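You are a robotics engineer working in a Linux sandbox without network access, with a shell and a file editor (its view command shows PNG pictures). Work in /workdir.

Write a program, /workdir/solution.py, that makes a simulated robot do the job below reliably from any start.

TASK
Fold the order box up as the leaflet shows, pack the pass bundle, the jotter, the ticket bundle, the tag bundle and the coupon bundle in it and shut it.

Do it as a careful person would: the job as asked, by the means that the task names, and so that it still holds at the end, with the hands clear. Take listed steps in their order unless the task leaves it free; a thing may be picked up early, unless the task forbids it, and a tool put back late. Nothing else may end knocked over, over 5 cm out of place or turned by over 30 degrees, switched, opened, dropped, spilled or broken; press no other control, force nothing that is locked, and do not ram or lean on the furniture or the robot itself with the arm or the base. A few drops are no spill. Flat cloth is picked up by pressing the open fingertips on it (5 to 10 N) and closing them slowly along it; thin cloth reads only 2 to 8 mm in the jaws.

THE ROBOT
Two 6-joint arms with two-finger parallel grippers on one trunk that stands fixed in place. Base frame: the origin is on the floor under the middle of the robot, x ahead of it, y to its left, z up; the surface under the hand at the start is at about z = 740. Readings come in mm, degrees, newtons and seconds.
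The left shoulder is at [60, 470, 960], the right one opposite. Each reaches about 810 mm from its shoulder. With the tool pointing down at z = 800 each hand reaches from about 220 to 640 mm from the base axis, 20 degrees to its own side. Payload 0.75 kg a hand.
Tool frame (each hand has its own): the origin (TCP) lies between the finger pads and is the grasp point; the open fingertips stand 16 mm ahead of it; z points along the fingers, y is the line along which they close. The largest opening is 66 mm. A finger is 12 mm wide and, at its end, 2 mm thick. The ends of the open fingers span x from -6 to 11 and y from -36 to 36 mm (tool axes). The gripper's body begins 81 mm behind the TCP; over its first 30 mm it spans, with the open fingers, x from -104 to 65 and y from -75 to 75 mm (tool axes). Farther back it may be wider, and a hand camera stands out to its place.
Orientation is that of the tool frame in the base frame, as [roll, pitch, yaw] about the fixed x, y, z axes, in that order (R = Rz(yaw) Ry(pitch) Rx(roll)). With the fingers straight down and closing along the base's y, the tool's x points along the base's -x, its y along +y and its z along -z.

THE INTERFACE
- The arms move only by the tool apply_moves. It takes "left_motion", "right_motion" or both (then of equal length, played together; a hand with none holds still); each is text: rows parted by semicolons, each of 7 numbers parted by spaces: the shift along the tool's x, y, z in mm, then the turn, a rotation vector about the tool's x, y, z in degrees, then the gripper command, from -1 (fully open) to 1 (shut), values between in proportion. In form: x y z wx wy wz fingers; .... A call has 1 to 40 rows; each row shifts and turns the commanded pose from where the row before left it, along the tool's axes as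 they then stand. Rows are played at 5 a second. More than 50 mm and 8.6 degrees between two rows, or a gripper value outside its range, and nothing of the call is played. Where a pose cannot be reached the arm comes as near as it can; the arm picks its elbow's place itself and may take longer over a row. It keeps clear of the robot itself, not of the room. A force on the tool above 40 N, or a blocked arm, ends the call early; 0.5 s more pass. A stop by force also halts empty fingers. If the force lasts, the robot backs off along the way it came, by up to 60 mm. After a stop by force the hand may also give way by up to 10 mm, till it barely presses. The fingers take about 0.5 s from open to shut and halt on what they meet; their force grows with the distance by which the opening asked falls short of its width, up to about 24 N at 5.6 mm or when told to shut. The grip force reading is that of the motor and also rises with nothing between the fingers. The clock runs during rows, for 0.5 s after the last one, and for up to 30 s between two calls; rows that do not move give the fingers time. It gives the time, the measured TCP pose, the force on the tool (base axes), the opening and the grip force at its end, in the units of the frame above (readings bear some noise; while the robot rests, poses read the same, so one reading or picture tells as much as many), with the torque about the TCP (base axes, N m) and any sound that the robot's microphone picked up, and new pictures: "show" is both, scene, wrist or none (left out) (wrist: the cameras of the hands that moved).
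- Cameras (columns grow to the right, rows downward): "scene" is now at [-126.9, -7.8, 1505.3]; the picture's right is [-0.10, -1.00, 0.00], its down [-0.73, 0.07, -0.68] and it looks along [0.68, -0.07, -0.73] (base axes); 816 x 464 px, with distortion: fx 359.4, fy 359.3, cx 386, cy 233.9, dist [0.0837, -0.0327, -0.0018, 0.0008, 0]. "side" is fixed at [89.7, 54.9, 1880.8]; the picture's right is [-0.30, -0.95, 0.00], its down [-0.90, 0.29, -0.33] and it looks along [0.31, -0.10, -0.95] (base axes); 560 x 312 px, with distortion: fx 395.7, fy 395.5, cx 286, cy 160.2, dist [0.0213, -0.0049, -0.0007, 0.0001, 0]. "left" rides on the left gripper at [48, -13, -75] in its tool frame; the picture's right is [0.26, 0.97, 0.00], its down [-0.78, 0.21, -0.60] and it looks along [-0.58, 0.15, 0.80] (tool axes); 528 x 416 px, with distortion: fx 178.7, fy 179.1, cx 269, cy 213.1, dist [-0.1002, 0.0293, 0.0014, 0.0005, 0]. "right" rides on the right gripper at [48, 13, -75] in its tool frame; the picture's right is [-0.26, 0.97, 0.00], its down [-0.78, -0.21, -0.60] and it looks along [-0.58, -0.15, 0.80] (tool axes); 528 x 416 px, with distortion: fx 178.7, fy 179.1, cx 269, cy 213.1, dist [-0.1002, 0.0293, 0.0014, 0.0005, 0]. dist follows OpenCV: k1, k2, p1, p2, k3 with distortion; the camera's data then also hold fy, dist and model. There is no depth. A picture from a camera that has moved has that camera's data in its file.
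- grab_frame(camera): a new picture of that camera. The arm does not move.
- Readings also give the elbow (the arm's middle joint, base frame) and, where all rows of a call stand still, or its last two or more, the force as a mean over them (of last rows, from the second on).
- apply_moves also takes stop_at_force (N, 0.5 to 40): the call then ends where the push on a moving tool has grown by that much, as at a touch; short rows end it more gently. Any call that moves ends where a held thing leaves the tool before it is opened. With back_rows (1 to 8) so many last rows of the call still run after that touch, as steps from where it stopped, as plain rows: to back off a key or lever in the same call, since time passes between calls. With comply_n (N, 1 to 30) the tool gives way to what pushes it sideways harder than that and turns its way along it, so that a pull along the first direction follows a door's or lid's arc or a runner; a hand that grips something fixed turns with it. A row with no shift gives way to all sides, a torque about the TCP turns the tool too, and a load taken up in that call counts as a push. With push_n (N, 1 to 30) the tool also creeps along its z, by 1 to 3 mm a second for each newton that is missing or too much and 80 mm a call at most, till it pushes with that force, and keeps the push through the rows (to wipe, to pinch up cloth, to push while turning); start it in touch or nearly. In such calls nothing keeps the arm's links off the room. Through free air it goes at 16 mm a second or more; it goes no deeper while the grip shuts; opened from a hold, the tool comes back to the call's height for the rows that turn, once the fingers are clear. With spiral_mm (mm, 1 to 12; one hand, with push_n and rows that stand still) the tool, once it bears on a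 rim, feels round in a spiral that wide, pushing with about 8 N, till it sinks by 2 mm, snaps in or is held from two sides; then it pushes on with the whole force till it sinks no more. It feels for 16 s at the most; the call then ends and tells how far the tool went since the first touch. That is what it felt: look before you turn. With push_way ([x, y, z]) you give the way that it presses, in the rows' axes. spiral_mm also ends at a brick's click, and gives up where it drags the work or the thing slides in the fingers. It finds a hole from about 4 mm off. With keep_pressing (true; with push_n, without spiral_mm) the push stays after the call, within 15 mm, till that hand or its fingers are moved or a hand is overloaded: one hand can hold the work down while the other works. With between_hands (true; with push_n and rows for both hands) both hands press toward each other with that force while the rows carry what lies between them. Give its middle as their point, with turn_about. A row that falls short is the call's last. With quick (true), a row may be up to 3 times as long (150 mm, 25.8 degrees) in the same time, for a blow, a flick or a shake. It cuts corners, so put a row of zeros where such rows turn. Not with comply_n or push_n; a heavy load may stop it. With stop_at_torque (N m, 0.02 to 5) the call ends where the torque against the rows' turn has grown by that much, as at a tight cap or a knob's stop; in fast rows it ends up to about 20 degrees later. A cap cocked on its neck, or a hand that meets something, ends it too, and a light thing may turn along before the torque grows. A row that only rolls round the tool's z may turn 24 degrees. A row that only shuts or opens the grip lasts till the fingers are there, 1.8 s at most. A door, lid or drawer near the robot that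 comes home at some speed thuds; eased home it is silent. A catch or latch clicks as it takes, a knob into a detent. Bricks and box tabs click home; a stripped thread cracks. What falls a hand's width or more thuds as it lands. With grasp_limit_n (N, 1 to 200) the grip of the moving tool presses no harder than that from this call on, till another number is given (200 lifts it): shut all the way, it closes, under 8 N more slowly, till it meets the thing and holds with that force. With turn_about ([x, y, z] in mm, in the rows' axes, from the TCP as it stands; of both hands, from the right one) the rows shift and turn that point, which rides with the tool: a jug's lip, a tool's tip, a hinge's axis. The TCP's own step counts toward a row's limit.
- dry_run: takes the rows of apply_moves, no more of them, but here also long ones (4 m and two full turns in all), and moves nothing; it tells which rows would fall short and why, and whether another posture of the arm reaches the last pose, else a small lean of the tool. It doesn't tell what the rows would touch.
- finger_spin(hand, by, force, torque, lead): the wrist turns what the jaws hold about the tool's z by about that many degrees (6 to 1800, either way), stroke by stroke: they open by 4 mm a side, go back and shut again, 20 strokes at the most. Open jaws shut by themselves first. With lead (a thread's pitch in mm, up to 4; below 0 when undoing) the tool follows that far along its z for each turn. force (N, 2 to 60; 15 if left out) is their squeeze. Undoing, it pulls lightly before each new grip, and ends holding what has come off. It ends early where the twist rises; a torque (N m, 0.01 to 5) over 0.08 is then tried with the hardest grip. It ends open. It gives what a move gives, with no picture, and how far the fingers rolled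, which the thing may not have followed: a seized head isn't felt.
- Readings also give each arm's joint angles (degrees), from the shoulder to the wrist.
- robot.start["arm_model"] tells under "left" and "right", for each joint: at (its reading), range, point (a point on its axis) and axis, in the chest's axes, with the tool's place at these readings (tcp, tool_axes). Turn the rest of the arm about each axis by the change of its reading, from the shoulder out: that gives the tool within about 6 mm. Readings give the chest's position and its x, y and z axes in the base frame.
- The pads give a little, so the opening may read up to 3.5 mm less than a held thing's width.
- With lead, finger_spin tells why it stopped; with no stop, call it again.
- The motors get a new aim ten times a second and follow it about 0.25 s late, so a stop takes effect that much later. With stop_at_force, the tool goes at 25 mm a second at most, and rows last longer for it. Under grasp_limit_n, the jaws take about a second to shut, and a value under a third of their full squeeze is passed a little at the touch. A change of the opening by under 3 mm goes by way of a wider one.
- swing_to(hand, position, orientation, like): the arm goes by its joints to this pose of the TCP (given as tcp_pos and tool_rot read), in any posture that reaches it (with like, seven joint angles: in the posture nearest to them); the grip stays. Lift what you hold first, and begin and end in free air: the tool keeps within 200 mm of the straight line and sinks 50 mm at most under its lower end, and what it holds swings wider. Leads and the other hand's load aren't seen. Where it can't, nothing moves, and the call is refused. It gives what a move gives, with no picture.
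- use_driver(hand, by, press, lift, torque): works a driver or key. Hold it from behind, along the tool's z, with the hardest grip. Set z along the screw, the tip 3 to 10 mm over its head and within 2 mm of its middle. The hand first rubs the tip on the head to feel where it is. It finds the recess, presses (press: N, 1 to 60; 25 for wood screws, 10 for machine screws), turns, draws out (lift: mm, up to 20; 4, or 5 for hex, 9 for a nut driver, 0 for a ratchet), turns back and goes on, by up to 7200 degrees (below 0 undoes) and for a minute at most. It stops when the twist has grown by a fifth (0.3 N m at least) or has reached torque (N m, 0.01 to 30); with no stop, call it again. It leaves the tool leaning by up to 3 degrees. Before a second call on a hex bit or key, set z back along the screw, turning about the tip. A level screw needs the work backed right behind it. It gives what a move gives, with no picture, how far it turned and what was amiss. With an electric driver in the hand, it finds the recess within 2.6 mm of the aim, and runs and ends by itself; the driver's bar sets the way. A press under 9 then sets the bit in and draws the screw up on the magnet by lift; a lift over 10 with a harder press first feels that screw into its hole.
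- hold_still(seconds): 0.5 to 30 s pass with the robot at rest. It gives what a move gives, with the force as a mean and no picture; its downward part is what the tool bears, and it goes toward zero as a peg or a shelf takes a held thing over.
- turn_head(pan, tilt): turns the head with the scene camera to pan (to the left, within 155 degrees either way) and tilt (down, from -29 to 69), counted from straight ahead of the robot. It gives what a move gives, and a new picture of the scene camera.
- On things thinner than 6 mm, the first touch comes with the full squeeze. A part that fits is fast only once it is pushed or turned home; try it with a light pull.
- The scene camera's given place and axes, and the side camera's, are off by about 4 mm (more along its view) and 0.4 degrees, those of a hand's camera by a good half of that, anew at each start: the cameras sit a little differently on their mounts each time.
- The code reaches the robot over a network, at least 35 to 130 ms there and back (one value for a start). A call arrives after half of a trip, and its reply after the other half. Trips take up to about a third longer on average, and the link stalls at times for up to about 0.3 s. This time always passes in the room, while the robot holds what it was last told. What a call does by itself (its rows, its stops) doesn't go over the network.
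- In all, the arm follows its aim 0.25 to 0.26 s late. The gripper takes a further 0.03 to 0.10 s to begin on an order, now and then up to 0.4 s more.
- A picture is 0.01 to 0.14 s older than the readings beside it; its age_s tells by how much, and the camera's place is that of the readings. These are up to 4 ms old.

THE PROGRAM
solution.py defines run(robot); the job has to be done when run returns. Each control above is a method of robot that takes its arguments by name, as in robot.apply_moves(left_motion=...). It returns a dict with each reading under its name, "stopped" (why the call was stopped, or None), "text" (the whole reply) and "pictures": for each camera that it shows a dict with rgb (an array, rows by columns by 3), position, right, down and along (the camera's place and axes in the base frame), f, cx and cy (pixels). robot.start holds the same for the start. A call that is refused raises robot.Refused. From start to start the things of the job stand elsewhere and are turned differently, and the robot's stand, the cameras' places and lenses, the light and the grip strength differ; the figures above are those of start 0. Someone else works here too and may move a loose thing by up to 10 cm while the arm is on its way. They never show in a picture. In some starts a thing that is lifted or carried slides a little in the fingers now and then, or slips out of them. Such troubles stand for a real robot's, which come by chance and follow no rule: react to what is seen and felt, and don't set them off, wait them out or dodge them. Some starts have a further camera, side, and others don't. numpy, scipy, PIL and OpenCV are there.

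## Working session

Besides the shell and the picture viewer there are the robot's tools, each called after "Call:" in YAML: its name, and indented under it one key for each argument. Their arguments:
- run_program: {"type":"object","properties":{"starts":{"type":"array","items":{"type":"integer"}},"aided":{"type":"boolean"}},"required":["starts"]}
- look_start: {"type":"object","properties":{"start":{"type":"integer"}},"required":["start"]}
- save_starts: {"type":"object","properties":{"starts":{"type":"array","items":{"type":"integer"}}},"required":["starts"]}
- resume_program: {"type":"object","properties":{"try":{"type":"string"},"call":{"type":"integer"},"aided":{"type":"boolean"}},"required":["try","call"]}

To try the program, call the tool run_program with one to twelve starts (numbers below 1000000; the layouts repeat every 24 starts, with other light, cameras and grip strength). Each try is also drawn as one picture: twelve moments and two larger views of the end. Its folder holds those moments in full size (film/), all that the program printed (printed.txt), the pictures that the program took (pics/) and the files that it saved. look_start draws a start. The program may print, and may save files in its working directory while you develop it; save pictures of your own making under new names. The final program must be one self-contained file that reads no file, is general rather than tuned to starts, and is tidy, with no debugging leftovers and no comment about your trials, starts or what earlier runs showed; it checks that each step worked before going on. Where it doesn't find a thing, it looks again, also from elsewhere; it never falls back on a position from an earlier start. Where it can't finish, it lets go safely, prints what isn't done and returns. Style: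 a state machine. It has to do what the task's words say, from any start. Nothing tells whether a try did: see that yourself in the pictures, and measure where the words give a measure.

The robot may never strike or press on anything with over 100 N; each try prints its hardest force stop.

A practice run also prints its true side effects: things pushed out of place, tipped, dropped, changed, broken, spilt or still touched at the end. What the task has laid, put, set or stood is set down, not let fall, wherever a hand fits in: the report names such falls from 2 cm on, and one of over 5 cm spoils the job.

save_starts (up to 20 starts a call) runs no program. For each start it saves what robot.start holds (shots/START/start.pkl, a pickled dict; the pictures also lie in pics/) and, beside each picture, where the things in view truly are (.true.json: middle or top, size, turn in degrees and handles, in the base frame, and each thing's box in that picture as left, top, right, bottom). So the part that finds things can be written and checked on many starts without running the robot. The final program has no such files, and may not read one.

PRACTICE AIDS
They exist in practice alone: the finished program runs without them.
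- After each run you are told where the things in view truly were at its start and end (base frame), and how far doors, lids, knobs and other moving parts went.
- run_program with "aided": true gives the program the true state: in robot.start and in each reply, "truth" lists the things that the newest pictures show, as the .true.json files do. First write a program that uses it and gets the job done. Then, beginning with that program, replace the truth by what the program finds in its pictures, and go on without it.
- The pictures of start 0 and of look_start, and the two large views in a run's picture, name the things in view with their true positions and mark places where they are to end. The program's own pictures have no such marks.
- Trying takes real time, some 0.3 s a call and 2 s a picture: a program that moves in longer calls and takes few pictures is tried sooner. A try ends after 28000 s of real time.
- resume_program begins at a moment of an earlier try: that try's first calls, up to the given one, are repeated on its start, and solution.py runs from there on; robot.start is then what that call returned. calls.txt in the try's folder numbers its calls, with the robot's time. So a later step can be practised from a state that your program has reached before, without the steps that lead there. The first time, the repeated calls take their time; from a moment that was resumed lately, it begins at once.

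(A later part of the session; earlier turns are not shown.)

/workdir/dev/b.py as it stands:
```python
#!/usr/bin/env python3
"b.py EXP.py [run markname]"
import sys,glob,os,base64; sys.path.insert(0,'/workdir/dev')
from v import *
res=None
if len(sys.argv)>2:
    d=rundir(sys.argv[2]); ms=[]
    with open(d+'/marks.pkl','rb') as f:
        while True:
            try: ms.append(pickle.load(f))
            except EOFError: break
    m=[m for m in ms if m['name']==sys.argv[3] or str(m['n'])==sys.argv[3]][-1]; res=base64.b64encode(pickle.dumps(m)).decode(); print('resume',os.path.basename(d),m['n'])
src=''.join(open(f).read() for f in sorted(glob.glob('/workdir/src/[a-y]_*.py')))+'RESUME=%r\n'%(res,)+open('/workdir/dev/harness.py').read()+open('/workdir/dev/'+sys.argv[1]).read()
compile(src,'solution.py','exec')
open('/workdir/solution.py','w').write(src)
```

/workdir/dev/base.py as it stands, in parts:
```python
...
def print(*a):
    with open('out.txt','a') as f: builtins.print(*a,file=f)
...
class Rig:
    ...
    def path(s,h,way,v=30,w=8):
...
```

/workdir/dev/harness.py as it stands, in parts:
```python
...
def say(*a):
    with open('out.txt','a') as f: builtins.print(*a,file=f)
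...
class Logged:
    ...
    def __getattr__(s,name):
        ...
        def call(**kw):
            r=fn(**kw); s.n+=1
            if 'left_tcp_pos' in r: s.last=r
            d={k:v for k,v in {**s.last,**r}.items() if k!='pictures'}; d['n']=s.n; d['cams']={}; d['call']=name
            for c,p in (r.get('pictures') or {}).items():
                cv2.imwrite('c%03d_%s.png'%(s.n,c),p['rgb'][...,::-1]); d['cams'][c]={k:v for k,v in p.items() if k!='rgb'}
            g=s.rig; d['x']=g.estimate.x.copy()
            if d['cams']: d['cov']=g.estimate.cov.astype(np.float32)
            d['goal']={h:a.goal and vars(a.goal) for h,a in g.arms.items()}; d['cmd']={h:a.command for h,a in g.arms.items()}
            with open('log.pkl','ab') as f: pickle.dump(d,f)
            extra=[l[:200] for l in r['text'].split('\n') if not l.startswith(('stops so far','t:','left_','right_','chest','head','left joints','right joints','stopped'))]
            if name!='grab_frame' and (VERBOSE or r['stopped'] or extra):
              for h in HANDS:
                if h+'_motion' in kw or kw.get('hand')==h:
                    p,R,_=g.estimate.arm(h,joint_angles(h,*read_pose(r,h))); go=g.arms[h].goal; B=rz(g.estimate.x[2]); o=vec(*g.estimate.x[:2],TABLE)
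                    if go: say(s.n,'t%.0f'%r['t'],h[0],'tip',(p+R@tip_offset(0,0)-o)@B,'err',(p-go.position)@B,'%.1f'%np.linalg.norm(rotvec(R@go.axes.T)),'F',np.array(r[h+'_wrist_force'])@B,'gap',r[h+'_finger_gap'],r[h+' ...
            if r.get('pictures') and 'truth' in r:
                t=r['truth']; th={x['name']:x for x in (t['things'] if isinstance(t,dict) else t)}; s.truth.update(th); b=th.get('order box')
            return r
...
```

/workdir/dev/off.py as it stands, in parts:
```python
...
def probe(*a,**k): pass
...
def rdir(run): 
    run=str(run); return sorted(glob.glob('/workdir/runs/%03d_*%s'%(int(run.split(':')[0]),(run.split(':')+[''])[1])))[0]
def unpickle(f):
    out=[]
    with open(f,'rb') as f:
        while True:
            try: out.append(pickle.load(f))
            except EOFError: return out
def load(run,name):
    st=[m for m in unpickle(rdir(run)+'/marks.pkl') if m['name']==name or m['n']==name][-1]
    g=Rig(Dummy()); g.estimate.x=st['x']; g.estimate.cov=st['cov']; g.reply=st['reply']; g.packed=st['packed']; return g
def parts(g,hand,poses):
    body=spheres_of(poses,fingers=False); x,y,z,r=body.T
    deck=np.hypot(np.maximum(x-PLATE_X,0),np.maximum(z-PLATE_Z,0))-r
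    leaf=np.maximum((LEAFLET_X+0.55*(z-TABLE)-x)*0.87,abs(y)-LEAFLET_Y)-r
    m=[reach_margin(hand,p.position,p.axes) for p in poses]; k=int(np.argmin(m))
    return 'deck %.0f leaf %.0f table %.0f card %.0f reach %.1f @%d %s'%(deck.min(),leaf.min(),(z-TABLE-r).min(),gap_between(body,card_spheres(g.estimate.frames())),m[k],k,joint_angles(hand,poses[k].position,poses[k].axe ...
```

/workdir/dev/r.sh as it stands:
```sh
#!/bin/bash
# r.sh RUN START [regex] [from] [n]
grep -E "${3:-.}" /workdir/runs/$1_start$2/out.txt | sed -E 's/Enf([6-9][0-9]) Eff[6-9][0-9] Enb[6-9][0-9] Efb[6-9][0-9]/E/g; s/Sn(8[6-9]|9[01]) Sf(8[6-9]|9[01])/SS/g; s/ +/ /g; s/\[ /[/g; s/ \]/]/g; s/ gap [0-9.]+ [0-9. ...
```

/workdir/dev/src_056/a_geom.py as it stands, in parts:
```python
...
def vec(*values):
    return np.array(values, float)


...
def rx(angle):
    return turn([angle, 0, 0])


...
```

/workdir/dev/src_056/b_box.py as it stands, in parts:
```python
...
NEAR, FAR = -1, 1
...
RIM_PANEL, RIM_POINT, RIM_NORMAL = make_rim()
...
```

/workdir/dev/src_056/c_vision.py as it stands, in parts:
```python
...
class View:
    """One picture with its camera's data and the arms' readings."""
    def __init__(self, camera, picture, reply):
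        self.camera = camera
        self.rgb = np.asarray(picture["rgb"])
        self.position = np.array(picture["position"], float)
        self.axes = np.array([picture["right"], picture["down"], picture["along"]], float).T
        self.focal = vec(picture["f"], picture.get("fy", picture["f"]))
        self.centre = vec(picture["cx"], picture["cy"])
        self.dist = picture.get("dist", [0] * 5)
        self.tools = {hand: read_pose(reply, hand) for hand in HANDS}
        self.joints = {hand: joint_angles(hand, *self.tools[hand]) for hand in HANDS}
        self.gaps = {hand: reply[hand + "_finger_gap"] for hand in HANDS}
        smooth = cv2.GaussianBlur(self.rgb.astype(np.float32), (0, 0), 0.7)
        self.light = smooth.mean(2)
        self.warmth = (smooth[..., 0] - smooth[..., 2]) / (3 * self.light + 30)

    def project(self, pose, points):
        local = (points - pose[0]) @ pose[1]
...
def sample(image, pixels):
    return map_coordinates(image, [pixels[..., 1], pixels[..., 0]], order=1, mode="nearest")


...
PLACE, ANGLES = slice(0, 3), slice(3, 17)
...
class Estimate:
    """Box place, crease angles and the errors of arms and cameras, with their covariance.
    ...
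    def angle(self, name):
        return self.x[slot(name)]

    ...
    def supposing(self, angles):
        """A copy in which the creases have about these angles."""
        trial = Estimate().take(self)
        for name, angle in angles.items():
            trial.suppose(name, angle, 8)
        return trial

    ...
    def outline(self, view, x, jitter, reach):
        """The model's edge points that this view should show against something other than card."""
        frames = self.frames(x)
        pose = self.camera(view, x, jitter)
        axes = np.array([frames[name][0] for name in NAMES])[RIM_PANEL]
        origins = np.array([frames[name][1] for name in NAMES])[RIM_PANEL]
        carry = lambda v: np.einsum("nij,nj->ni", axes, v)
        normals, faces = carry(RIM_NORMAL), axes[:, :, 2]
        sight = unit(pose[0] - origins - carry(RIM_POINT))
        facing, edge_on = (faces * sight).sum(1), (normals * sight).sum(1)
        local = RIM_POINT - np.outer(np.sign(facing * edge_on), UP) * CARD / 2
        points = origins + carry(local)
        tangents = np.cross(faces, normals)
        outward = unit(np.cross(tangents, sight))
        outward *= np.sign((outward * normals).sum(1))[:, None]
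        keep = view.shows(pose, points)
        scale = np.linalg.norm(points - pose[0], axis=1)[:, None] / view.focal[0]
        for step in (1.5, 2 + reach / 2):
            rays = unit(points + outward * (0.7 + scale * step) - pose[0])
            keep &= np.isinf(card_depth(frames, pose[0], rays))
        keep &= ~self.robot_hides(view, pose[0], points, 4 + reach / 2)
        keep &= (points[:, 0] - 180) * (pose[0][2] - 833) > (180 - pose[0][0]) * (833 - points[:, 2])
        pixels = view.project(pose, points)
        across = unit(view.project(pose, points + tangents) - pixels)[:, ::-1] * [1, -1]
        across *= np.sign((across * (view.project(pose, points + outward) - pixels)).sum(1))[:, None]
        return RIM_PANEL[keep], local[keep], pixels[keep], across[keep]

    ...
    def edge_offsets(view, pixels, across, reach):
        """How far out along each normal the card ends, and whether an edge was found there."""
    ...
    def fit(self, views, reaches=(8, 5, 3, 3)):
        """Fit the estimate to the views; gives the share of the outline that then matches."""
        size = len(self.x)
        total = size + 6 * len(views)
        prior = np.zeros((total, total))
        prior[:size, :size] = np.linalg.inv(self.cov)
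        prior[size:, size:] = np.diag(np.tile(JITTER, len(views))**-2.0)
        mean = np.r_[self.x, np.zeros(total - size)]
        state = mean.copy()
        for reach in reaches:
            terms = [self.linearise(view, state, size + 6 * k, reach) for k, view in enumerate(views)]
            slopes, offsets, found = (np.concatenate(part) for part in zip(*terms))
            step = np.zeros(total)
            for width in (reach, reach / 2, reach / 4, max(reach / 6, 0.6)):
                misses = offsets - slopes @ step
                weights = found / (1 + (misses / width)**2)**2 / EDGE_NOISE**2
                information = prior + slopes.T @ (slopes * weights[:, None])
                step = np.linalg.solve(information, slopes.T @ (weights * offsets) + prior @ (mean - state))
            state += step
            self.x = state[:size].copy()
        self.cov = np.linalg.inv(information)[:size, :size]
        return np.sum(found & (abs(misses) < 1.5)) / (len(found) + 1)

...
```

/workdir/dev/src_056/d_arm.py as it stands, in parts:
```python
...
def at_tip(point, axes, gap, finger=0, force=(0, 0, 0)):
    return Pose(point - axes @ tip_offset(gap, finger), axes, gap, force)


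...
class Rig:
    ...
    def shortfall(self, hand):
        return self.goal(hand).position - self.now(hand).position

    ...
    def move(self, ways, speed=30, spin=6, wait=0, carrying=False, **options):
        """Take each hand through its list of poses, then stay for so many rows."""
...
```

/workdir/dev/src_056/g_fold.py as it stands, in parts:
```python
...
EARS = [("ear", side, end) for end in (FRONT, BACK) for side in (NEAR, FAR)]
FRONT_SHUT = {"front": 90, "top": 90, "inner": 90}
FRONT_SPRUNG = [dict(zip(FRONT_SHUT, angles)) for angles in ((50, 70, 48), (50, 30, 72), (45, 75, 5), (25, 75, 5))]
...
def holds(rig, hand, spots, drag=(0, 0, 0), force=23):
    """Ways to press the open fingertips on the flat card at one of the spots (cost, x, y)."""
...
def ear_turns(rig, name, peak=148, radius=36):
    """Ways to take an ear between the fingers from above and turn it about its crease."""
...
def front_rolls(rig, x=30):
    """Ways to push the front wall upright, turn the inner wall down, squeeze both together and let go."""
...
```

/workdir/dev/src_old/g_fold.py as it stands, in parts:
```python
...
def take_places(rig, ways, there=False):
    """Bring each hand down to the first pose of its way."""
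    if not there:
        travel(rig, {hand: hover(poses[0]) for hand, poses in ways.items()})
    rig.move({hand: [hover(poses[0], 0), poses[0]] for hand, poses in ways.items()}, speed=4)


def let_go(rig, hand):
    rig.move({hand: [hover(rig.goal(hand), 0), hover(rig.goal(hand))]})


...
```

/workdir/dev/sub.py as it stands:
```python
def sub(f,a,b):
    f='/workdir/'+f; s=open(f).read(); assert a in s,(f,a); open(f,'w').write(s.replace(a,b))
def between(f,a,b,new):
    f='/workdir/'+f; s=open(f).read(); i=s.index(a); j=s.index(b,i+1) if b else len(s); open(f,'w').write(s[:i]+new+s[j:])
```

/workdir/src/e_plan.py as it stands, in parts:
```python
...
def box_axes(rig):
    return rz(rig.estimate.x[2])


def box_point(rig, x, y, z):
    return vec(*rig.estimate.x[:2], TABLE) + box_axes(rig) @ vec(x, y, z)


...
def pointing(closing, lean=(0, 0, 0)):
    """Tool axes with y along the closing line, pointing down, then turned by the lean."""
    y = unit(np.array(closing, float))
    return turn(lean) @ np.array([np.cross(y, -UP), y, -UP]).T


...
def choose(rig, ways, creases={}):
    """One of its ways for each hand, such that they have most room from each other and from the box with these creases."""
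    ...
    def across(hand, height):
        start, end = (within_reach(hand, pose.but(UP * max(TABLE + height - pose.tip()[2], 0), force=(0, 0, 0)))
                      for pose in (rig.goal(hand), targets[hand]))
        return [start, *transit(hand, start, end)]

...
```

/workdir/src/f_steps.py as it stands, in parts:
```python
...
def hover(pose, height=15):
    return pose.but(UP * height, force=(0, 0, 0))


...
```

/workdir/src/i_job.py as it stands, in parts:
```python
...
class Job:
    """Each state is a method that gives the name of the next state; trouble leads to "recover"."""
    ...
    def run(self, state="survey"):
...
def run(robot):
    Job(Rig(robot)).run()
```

View /workdir/pics/m.png

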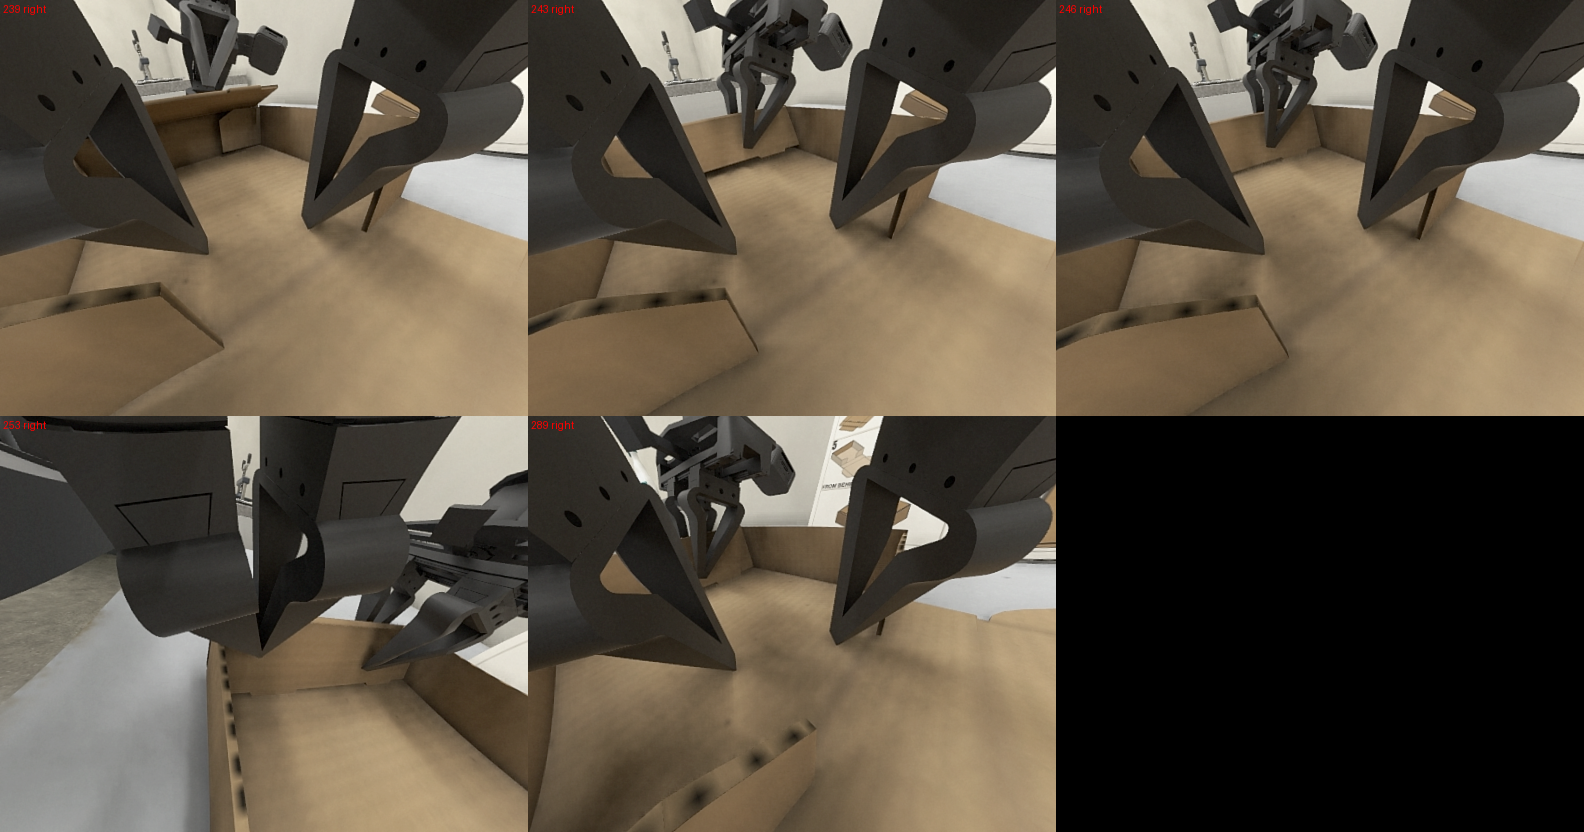

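```bash
cd /workdir && for a in "058:28 241 259" "058:28 285 298" "058:33 277 294"; do echo "# $a"; python3 dev/l.py $a | grep -vE "^[0-9]+ \[" | sed -E 's/ z \[[^]]*\]//; s/ +/ /g; s/\[ /[/g' | cut -c1-150; done
```

```text
# 058:28 241 259
241 t436 l tip [30. 76.6 21.8] err [0. 0.1 -0.4] F [9.5 -7.7 -0.2] gap 34.7 /32 1.2 stopped in row 12 (left hand): the held thing left the tool; 
242 t436 r tip [-1.5 -56. 3.9] err [-0.4 0.8 0.3] F [1. 1.4 1.5] gap 55.7 /56 0.1 
245 t439 l tip [25.5 82.8 21.3] err [-4.6 -5.1 1.3] F [9.2 -10.5 -1.8] gap 21.2 /0 30.4 
247 t440 l tip [25.5 82.9 21.5] err [-4.6 -5.2 1.6] F [9.1 -8.9 -2.7] gap 20.9 /8 29.5 
248 t441 r tip [-2. -56.6 15.3] err [-0.8 0.3 -3.4] F [3.4 3.3 -3.7] gap 55.7 /56 0.0 
249 t442 r tip [-1.9 -58.4 96.7] err [-0.8 -1.4 -3.3] F [0.4 0.1 -2.8] gap 55.7 /56 0.0 
251 t445 r tip [-75.8 83.9 71.6] err [-2.5 0.7 -0. ] F [0.6 2.2 1.5] gap 0.0 /0 24.8 
252 t447 r tip [-73.4 76.2 44.5] err [0.1 -6.6 -11.9] F [1.3 0.7 1.8] gap 0.0 /0 24.5 
255 t449 l tip [26.8 86.1 19.2] err [-3.2 -2.1 9.3] F [-9.5 7.8 17. ] gap 20.0 /8 27.3 
255 t449 r tip [-74.1 68.4 33.3] err [-0.4 -13.9 -23. ] F [0.5 1.4 3.8] gap 0.0 /0 24.4 
257 t451 r tip [-70.7 62.5 28.3] err [3.1 -19.6 -28. ] F [3.6 4.8 11.7] gap 0.0 /0 24.6 
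259 t453 r tip [-67. 58.1 23.8] err [6.8 -23.9 -32.5] F [6. 8. 17.5] gap 0.0 /0 24.6 
# 058:28 285 298
285 t489 l tip [23.6 74. 14.3] err [-6.3 -3.2 -7.9] F [-7.2 5.5 2.8] gap 32.7 /32 0.9 
288 t492 l tip [24.7 79.9 14.9] err [-5.3 -8.1 -5.1] F [6.9 -8.1 -5. ] gap 18.4 /0 24.8 
290 t493 l tip [24.6 80.2 15.2] err [-5.4 -8.2 -4.9] F [6.9 -6.6 -6.2] gap 18.2 /8 24.0 
291 t495 r tip [0.5 -57.6 17.3] err [0.5 -2.5 -2.4] F [0.3 1.6 -4.4] gap 55.9 /56 0.2 
292 t499 r tip [-76.4 81.9 71.2] err [-1.8 0.7 -0.4] F [0.8 1.6 2. ] gap 0.0 /0 26.3 
293 t500 r tip [-74.1 79.2 53.8] err [0.5 -2. -2.8] F [-0.4 0.2 6.4] gap 0.0 /0 26.0 
296 t503 l tip [27.4 84.7 13.9] err [-2.6 -3.6 3.9] F [-5.1 5.4 15.7] gap 10.1 /8 9.5 
296 t503 r tip [-74.7 68.2 36.5] err [0.1 -12.3 -19.9] F [0.9 -0.1 4.4] gap 0.0 /0 25.7 
298 t504 r tip [-69.3 62.2 30.5] err [5.6 -18.1 -25.8] F [3.9 5.6 11.8] gap 0.0 /0 25.6 
# 058:33 277 294
277 t478 l tip [26.5 77.8 14.6] err [-3.5 0.6 -7.5] F [-4.8 4.9 2.9] gap 30.0 /32 0.7 
280 t481 l tip [24.8 86.9 14.8] err [-5.1 -1.3 -5.3] F [6.6 -7. -4.1] gap 8.2 /0 30.0 
282 t483 l tip [26.3 87.2 15.4] err [-3.6 -1.2 -4.6] F [-1.2 -2.1 0.5] gap 9.5 /8 1.3 heard: click, click
283 t484 r tip [11.4 -46. 5. ] err [1.4 -1. -14.7] F [-1.7 -1.8 2.3] gap 55.5 /56 0.1 stopped in row 2 (left hand): the held thing left the tool; 
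284 t485 l tip [26.4 87.5 16.7] err [-0.1 0. 0.8] F [-6.2 5.7 0.9] gap 10.0 /10 3.1 stopped in row 3 (left hand): the held thing left the tool; 
285 t486 l tip [26.3 87.9 17.3] err [-0.1 0.4 0.5] F [-2.4 3.5 0.1] gap 12.8 /10 0.0 stopped in row 1 (left hand): the held thing left the tool; 
286 t487 l tip [26.3 87.6 17.3] err [-0. -0.3 -0. ] F [-3.8 3.3 0.2] gap 8.8 /13 14.7 
287 t488 r tip [9.4 -45.6 96.8] err [-0.6 -0.5 -3.2] F [2.2 1.1 -3.7] gap 55.8 /56 0.0 
288 t489 r tip [9.6 -45.3 97.6] err [-0.4 -0.3 -2.4] F [-1.6 -0.5 -1.7] gap 55.8 /56 0.1 
289 t491 r tip [-72.9 86.5 71.6] err [-2.9 0.4 -0. ] F [-0.4 1.5 1.8] gap 0.0 /0 25.9 
290 t493 r tip [-65.8 83.5 54.7] err [4.3 -2.6 -1.9] F [0.2 0.4 7.8] gap 0.0 /0 25.5 
293 t495 l tip [25.2 88. 4.3] err [-4.6 -0.3 -5.9] F [-4.1 3.8 0.3] gap 9.2 /8 4.2 stopped in row 5 (left hand): the held thing left the tool; 
293 t495 r tip [-65.7 82.3 53.5] err [4.4 -3.7 -3.1] F [0.4 1.4 2.3] gap 0.0 /0 25.7 stopped in row 5 (left hand): the held thing left the tool; 
```

```bash
cd /workdir && python3 - <<'EOF'
import sys; sys.path.insert(0,'dev')
from sub import *
between('src/g_fold.py','def front_rolls(',None,'''def front_rolls(rig, x=30):
    """Ways to push the front wall upright, turn the inner wall down, squeeze both together and let go.

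    The places (y, z) are those of the inner fingertip.
    """
    box = box_axes(rig)

    def way(flip, pitch):
        def pose(y, z, tilt, gap, push=0, down=0):
            axes = box @ rx(-tilt) @ pointing((0, flip, 0), (0, pitch, 0))
            return at_tip(box_point(rig, x, y, z), axes, gap, -flip, box @ vec(0, -push, -down))
        return [pose(165, 54, 50, 52), pose(140, 56, 50, 52, 1), pose(120, 63, 50, 52, 2), pose(103, 69, 50, 52, 3),
                pose(82, 75, 50, 52, 4), pose(59, 78, 50, 52, 5), pose(54, 66, 37, 49, 4), pose(51, 53, 24, 46, 3, 3),
                pose(53, 37, 12, 41, 3, 6), pose(58, 22, 3, 36, 2, 8), pose(61, 13, 0, 33, 2, 7), pose(68, 9, 0, 25, 2, 4),
                pose(88, 10, 0, 0, 1, 1), pose(82.5, 10, 0, 11), pose(74, 12, 0, 30)]

    return [(abs(pitch - 15) / 3, way(flip, pitch)) for flip in (1, -1) for pitch in (0, 10, 20)]


def lock_front(rig):
    """Raise the front wall over the ears, turn the inner wall down behind them and squeeze till its tabs click home."""
    ways = choose(rig, {"left": front_rolls(rig), "right": holds(rig, "right", [(0, 10, -45), (2, 0, -55)])})
    start, *roll, near, squeeze, ease_off, release = ways["left"]
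    take_places(rig, ways)
    rig.clicks = 0
    caught = {name: 90 for name in (("side", NEAR), ("side", FAR), *EARS[:2])}
    rig.outcomes = [{**FRONT_SHUT, **caught}, *FRONT_SPRUNG]
    rig.move({"left": roll[:5]}, speed=7)
    probe(rig, ("right", "scene"), "risen")
    rig.move({"left": roll[5:]}, speed=5)
    probe(rig, ("right",), "rolled")
    for attempt in range(6):
        rig.move({"left": [near, squeeze]}, speed=3, wait=3)
        gap = rig.reply["left_finger_gap"]
        say("  squeezed", gap, rig.reply["left_grip_force"], rig.shortfall("left") @ box_axes(rig), rig.clicks)
        probe(rig, ("right",), "squeezed")
        if gap < 11:
            rig.move({"left": [ease_off]}, wait=3)
            probe(rig, ("right",), "eased")
        if rig.clicks >= 2:
            break
    say("  clicks", rig.clicks)
    rig.move({"left": [release]}, wait=2)
    rig.move({"left": [hover(release, 60)]}, speed=10)
    let_go(rig, "right")
''')
EOF
cat > dev/part.py <<'EOF'
def experiment(g,st):
    job=Job(g)
    if st: job.stages=job.stages[len(job.stages)-st['memo']:]; job.calibrated=True
    job.stages=job.stages[:COUNT]; swept=globals()['swept_by']
    job.run('decide' if st else 'survey')
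COUNT=1
EOF
python3 dev/b.py part.py 058:28 221
```

```text
resume 058_start28 221
```

Call:
resume_program:
  try: "058_start28"
  call: 221
  aided: true

```text
start 28: the program ran to its end; ended at 458 s after 38 calls; force stops 0; side effects: none; picture: runs/059_start28/film.png
truly, at the start (base frame, mm): order box middle [473.0, -9.0, 741.0], turned 177.0 degrees; pass bundle middle [288.0, 448.0, 748.0], turned -90.0 degrees; order box inside top [473.0, -11.0, 743.0], turned 177.0 degrees; jotter middle [497.0, 366.0, 748.0], turned -81.0 degrees; ticket bundle middle [301.0, -449.0, 748.0], turned 152.0 degrees; tag bundle middle [449.0, -498.0, 748.0], turned 118.0 degrees; coupon bundle middle [287.0, -366.0, 748.0], turned 179.0 degrees; order box right lid wing middle [349.0, -235.0, 741.0], turned to 0.0 degrees (shut 90.0, open 0.0); order box lid middle [461.0, -238.0, 741.0], turned to 0.0 degrees (shut 90.0, open 0.0); order box right back ear middle [345.0, -119.0, 741.0], turned to 0.0 degrees (shut 90.0, open 0.0); order box right front ear middle [358.0, 115.0, 741.0], turned to -0.0 degrees (shut 90.0, open 0.0); order box lid flap middle [455.0, -345.0, 741.0], turned to 0.0 degrees (shut 90.0, open 0.0); order box right side middle [351.0, -2.0, 741.0], turned to 0.0 degrees (shut 90.0, open 0.0); order box back wall middle [467.0, -126.0, 741.0], turned to -0.0 degrees (shut 90.0, open 0.0); order box front wall middle [479.0, 108.0, 741.0], turned to -0.0 degrees (shut 90.0, open 0.0); order box wall top middle [481.0, 137.0, 741.0], turned to -0.0 degrees (shut 90.0, open 0.0)
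truly, at the end (base frame, mm): order box middle [397.0, 4.0, 741.0], turned 179.0 degrees; pass bundle middle [288.0, 448.0, 748.0], turned -90.0 degrees; order box inside top [397.0, 3.0, 743.0], turned 179.0 degrees; jotter middle [497.0, 366.0, 748.0], turned -81.0 degrees; ticket bundle middle [301.0, -449.0, 748.0], turned 152.0 degrees; tag bundle middle [449.0, -498.0, 748.0], turned 118.0 degrees; coupon bundle middle [528.0, -431.0, 748.0], turned -175.0 degrees; order box lid flap middle [394.0, -332.0, 742.0], turned to 0.3 degrees (shut 90.0, open 0.0); order box right lid wing middle [283.0, -227.0, 742.0], turned to 0.3 degrees (shut 90.0, open 0.0); order box lid middle [395.0, -225.0, 742.0], turned to -0.0 degrees (shut 90.0, open 0.0); order box left lid wing middle [506.0, -229.0, 742.0], turned to 0.2 degrees (shut 90.0, open 0.0); order box wall top middle [398.0, 93.0, 793.0], turned to 82.7 degrees (shut 90.0, open 0.0); order box front wall middle [398.0, 96.0, 767.0], turned to 89.5 degrees (shut 90.0, open 0.0); order box right back ear middle [328.0, -88.0, 767.0], turned to 79.9 degrees (shut 90.0, open 0.0); order box inner wall middle [398.0, 89.0, 768.0], turned to 96.4 degrees (shut 90.0, open 0.0); order box back wall middle [396.0, -113.0, 742.0], turned to 0.0 degrees (shut 90.0, open 0.0)
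truly, parts that move: order box right lid wing turns from 90 (shut) to 0 (open) degrees: 0 at the start, 0 to 0.3 on the way, 0.3 at the end; order box lid turns from 90 (shut) to 0 (open) degrees: 0 at the start, -0.1 to 0.1 on the way, -0 at the end; order box right back ear turns from 90 (shut) to 0 (open) degrees: 0 at the start, -62 to 137.8 on the way, 79.9 at the end; order box right front ear turns from 90 (shut) to 0 (open) degrees: -0 at the start, -62.1 to 137.7 on the way, 89.6 at the end; order box lid flap turns from 90 (shut) to 0 (open) degrees: 0 at the start, 0 to 0.3 on the way, 0.3 at the end; order box right side turns from 90 (shut) to 0 (open) degrees: 0 at the start, 0 to 155.8 on the way, 90.5 at the end; order box back wall turns from 90 (shut) to 0 (open) degrees: -0 at the start, -0.1 to 0.4 on the way, 0 at the end; order box front wall turns from 90 (shut) to 0 (open) degrees: -0 at the start, -0.2 to 90.7 on the way, 89.5 at the end
```

```bash
cd /workdir && dev/r.sh 059 28 . 1 50 | grep -v confirm | cut -c1-130
```

```text
 choose [13.3 17.3 28.9]
 PROBE lifted 227 || (395 4 0) F49 T54 I-2 Sn83 E
 fit [96.5 96.1] (397 4 -0.0) F23 T52 I11 Sn84 Sf90 E || (395 3 0) F24 T60 Sn83 E
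 choose [-8.4 14.1 25.]
 PROBE risen 240 || (395 3 0) F91 T68 Sn84 Sf86 Eff96 Enb80 Efb84
241 t436 l tip [25.1 74.8 9.7] err [-4.9 -2.9 -3.3] 0.7 F [5.3 -6. 1.5] gap 35.4 3.6 stopped in row 14 (left hand): the held thing
 PROBE rolled 243 || (395 3 0) F90 T98 I52 Sf91 E
 squeezed 8.3 27.9 [3.7 2.2 2.4] 0
 PROBE squeezed 245 || (396 2 -1) F90 T71 I109 Sf90 E
246 t441 l tip [28.1 88.6 8.2] err [-1.9 0.5 -1.8] 0.5 F [-0.1 -1.3 -3.1] gap 11.3 0.2 ['heard: click, click']
 PROBE eased 247 || (397 5 -1) F90 T83 I96 Sf90 E
 clicks 2
 fit [94.1 86.4 85.9 86.4 52.2] (397 5 -0.7) F90 T72 I94 SS E || (397 4 -1) F90 T83 I96 Sf90 E
== MARK lock the front wall call 258 t 452.9 (397 5 -0.7) F90 T72 I94 SS E || (397 4 -1) F90 T83 I96 Sf90 E
```

```bash
cd /workdir && dev/r.sh 058 30 . 1 400 | awk '/MARK raise the far/{p=1} p' | grep -vE 'confirm' | head -16 | cut -c1-170; cat > dev/t18.py <<'EOF'
exec(open('/workdir/dev/off.py').read())
g=load('58:24','raise the far side wall'); g.estimate.x[PLACE]=397,6,0.8
for cost,poses in ear_turns(g,EARS[0]):
    print(round(cost,1),parts(g,'left',poses),'|',parts(g,'left',[hover(poses[0],45),hover(poses[-1],45)])[-50:])
EOF
python3 dev/t18.py
```

```text
== MARK raise the far side wall call 164 t 261.5 (406 33 2.6) Sn91 Sf95 Enf-31 Eff-38 Enb-30 Efb-38 || (410 33 3) Sn90 Sf159 Enf-31 Eff-72 Enb-31 Efb-72
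 choose [20. 20. 148.8]
 fit [89.2] (395 6 0.7) Sn91 Sf95 Enf-31 Eff-38 Enb-30 Efb-38 || (400 6 1) Sn90 Sf159 Enf-31 Eff-38 Enb-31 Efb-72
 choose [-3.6 18. 38.2]
 ear ('ear', -1, 1) 2.2
 TROUBLE 178 work a pose is out of the left hand's reach
 fit [92.6 92.1 91.3] (396 7 0.5) Sn86 Sf95 Enf83 Eff-38 Enb-30 Efb-38 || (399 8 1) Sn86 Sf93 Enf-31 Eff-38 Enb-31 Efb-38
== MARK turn in ear 1 call 186 t 296.8 (396 7 0.5) Sn86 Sf95 Enf83 Eff-38 Enb-30 Efb-38 || (399 8 1) Sn86 Sf93 Enf-31 Eff-38 Enb-31 Efb-38
 choose [17.1 19. 35.2]
 ear ('ear', 1, 1) 2.2
 fit [91.6 91.2 83.5] (396 7 0.3) SS Enf83 Eff86 Enb-30 Efb-38 || (400 7 0) Sn86 Sf93 Enf-31 Eff84 Enb-31 Efb-38
== MARK turn in ear 2 call 199 t 327.1 (396 7 0.3) SS Enf83 Eff86 Enb-30 Efb-38 || (400 7 0) Sn86 Sf93 Enf-31 Eff84 Enb-31 Efb-38
 choose [16. -4.8 25.2]
 ear ('ear', -1, -1) 1.8
 fit [93.3 93. 91.] (396 7 0.7) Sn84 Sf90 Enf83 Eff86 Enb81 Efb-38 || (400 7 1) SS Enf-30 Eff84 Enb79 Efb-38
== MARK turn in ear 3 call 212 t 357.6 (396 7 0.7) Sn84 Sf90 Enf83 Eff86 Enb81 Efb-38 || (400 7 1) SS Enf-30 Eff84 Enb79 Efb-38
0.0 deck 28 leaf 232 table 83 card 30 reach -4.5 @12 [-58.  39.  87.   0.  54. 180.] | d 78 reach 38.4 @1 [-54.  32.  91.   0.  57. 119.]
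3.0 deck 22 leaf 237 table 82 card 29 reach -1.3 @12 [-59.  38.  88.   3.  52. 176.] | d 78 reach 39.4 @1 [-55.  31.  93.   3.  55. 116.]
6.0 deck 15 leaf 243 table 81 card 28 reach 2.2 @12 [-60.  38.  90.   7.  49. 173.] | d 77 reach 40.2 @1 [-56.  30.  95.   6.  52. 113.]
3.3 deck 21 leaf 245 table 82 card 28 reach -4.4 @12 [-58.  34.  98.   0.  38. 179.] | d 75 reach 39.7 @0 [-58.  30.  94.  -1.  66.  -3.]
6.3 deck 13 leaf 251 table 81 card 27 reach 0.2 @12 [-59.  34.  99.   5.  36. 175.] | d 73 reach 40.7 @0 [-59.  29.  96.   2.  63.  -6.]
9.3 deck 5 leaf 257 table 80 card 26 reach 5.5 @12 [-60.  33. 101.  10.  34. 170.] | d 72 reach 41.6 @0 [-60.  28.  97.   5.  61.  -9.]
3.3 deck 18 leaf 212 table 82 card 29 reach -4.6 @12 [-58.  46.  74.  -0.  70. 180.] | d 76 reach 32.3 @0 [-58.  19. 113.   1.  37.  -5.]
6.3 deck 11 leaf 218 table 80 card 28 reach -2.2 @12 [-59.  45.  76.   2.  67. 177.] | d 76 reach 30.2 @0 [-60.  19. 115.   6.  35. -10.]
9.3 deck 5 leaf 224 table 79 card 28 reach 0.5 @12 [-60.  44.  78.   5.  65. 174.] | d 76 reach 28.3 @0 [-61.  18. 116.  12.  33. -16.]
0.0 deck 25 leaf 198 table 83 card 30 reach -1.2 @0 [-58.  29. 107.   0.  44. 176.] | d 78 reach -1.2 @0 [-58.  23. 106.   0.  51. 176.]
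3.0 deck 18 leaf 206 table 82 card 29 reach 3.1 @0 [-59.  28. 108.   4.  42. 172.] | rd 78 reach 2.4 @0 [-59.  23. 107.   3.  49. 173.]
6.0 deck 12 leaf 215 table 81 card 28 reach 0.6 @2 [ -59.   28.  110.    8.   40. -174.] | rd 77 reach 6.4 @0 [-61.  22. 109.   7.  47. 169.]
3.3 deck 31 leaf 225 table 82 card 28 reach -1.9 @0 [-58.  35.  97.  -1.  59. 177.] | d 75 reach -1.8 @0 [-58.  29.  96.  -1.  65. 177.]
6.3 deck 25 leaf 234 table 81 card 27 reach 1.2 @0 [-59.  34.  98.   2.  56. 174.] | rd 73 reach 1.0 @0 [-59.  28.  97.   2.  63. 174.]
9.3 deck 19 leaf 242 table 80 card 26 reach -0.3 @2 [ -60.   33.  100.    9.   54. -175.] | rd 72 reach 4.0 @0 [-60.  27.  99.   5.  61. 171.]
3.3 deck 12 leaf 171 table 82 card 29 reach 0.5 @0 [-58.  25. 116.   2.  29. 175.] | rd 76 reach 0.2 @0 [-58.  19. 115.   1.  37. 175.]
6.3 deck 6 leaf 179 table 80 card 28 reach 7.2 @0 [-60.  24. 117.   8.  27. 168.] | rd 76 reach 5.3 @0 [-60.  18. 116.   6.  34. 170.]
9.3 deck -1 leaf 187 table 79 card 28 reach 2.7 @2 [ -58.   24.  118.    7.   25. -172.] | d 76 reach 11.2 @0 [-61.  18. 118.  12.  33. 164.]
```

```bash
cd /workdir && cat >> dev/off.py <<'EOF'
_logs={}
def log(run):
    if run not in _logs: _logs[run]={d['n']:d for d in unpickle(rdir(run)+'/log.pkl')}
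    return _logs[run]
def view(run,n):
    d=log(run)[n]; c=list(d['cams'])[0]
    return View(c,dict(d['cams'][c],rgb=cv2.imread(glob.glob(rdir(run)+'/**/c%03d_%s.png'%(n,c),recursive=True)[0])[...,::-1]),d)
def est(run,n):
    E=Estimate(); d=log(run)[n]; E.x=d['x'].copy(); E.cov=d['cov'].astype(float); E.cov=(E.cov+E.cov.T)/2; return E
def inspections(run):
    L=log(run); cam=lambda n:list(L[n]['cams']) if n in L else []
    return [n for n in L if (cam(n),cam(n+1),cam(n+2))==(['scene'],['left'],['right'])]
def draw(E,v,scale=1.5):
    im=cv2.resize(np.ascontiguousarray(v.rgb[...,::-1]),None,fx=scale,fy=scale,interpolation=cv2.INTER_CUBIC)
    _,_,px,ac=E.outline(v,E.x,np.zeros(6),3); off,found=E.edge_offsets(v,px,ac,3)
    for p,o,f in zip(px,off,found): cv2.circle(im,tuple(np.int32((p+0.5)*scale-0.5)),1,(0,255,0) if f and abs(o)<1.5 else (0,0,255),-1)
    return im
EOF
cat > dev/t19.py <<'EOF'
exec(open('/workdir/dev/off.py').read())
ims=[]
for run,n in (('58:29',11),('58:29',13)):
    L=log(run); n=max(k for k in L if k<=n and L[k]['cams'])
    E=est(run,n); v=view(run,n); print(n,v.camera,E.fit([v],(16,10,5,3,3))); ims.append(draw(E,v))
cv2.imwrite('/workdir/pics/m.png',np.hstack(ims))
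EOF
python3 dev/t19.py
```

```text
10 left 0.7889908256880734
13 left 0.6578947368421053
```

View /workdir/pics/m.png

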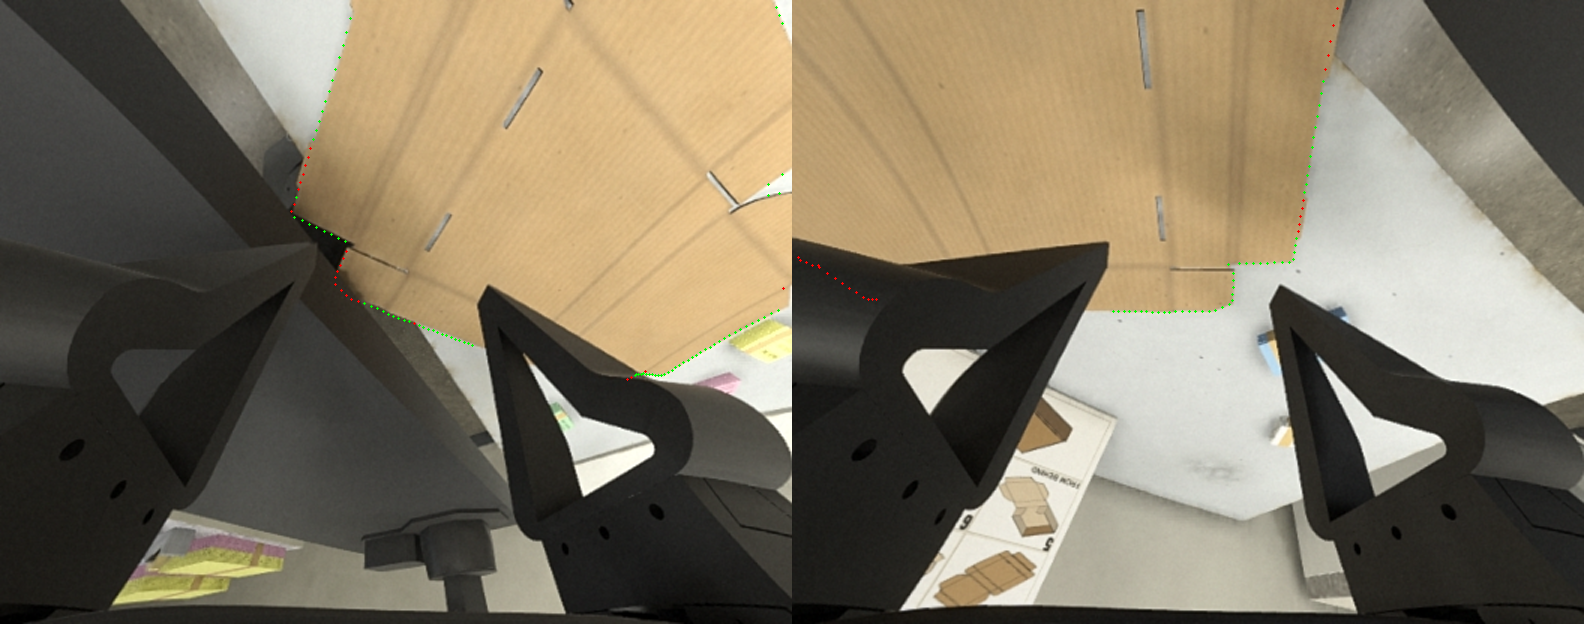

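```bash
cd /workdir && python3 - <<'EOF'
import sys; sys.path.insert(0,'dev')
from sub import *
sub('src/c_vision.py','''        self.warmth = (smooth[..., 0] - smooth[..., 2]) / (3 * self.light + 30)
''','''        self.warmth = (smooth[..., 0] - smooth[..., 2]) / (3 * self.light + 30)
        self.black = np.float32((self.light < 0.3 * np.percentile(self.light, 80)) & (self.warmth < 0.07))
''')
sub('src/c_vision.py','''        return RIM_PANEL[keep], local[keep], pixels[keep], across[keep]''','''        keep &= sample(view.black, pixels - across * 2) + sample(view.black, pixels - across * (2 + reach)) < 1.5
        return RIM_PANEL[keep], local[keep], pixels[keep], across[keep]''')
sub('src/c_vision.py','''        return np.sum(found & (abs(misses) < 1.5)) / (len(found) + 1)''','''        self.hits = np.sum(found & (abs(misses) < 1.5))
        self.misses = len(found) - self.hits
        return self.hits / (len(found) + 1)''')
sub('dev/harness.py',"d['x']=g.estimate.x.copy()","d['x']=g.estimate.x.copy(); d['outcomes']=g.outcomes")
EOF
python3 dev/t19.py; cat > dev/t20.py <<'EOF'
exec(open('/workdir/dev/off.py').read())
run='58:30'; n=[k for k in inspections(run) if k>178][0]
V=[view(run,n+k) for k in range(3)]; ims=[]
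for a in (83,40,-10,-31):
    E=est(run,n).supposing({EARS[0]:a,('side',-1):91}); m=E.fit(V,(16,10,5,3,3)); print(a,round(E.angle(EARS[0])),'%.3f'%m,E.hits,E.misses)
    if a in (83,-31): ims.append(np.hstack([draw(E,V[0],1.5)[100:724-28][:596,300:1000],draw(E,V[1],1.5)[:596]]))
cv2.imwrite('/workdir/pics/m.png',np.vstack(ims))
EOF
python3 dev/t20.py
```

```text
10 left 0.7889908256880734
13 left 0.819672131147541
83 83 0.935 636 43
40 40 0.934 637 44
-10 4 0.930 640 47
-31 -31 0.968 665 21
```

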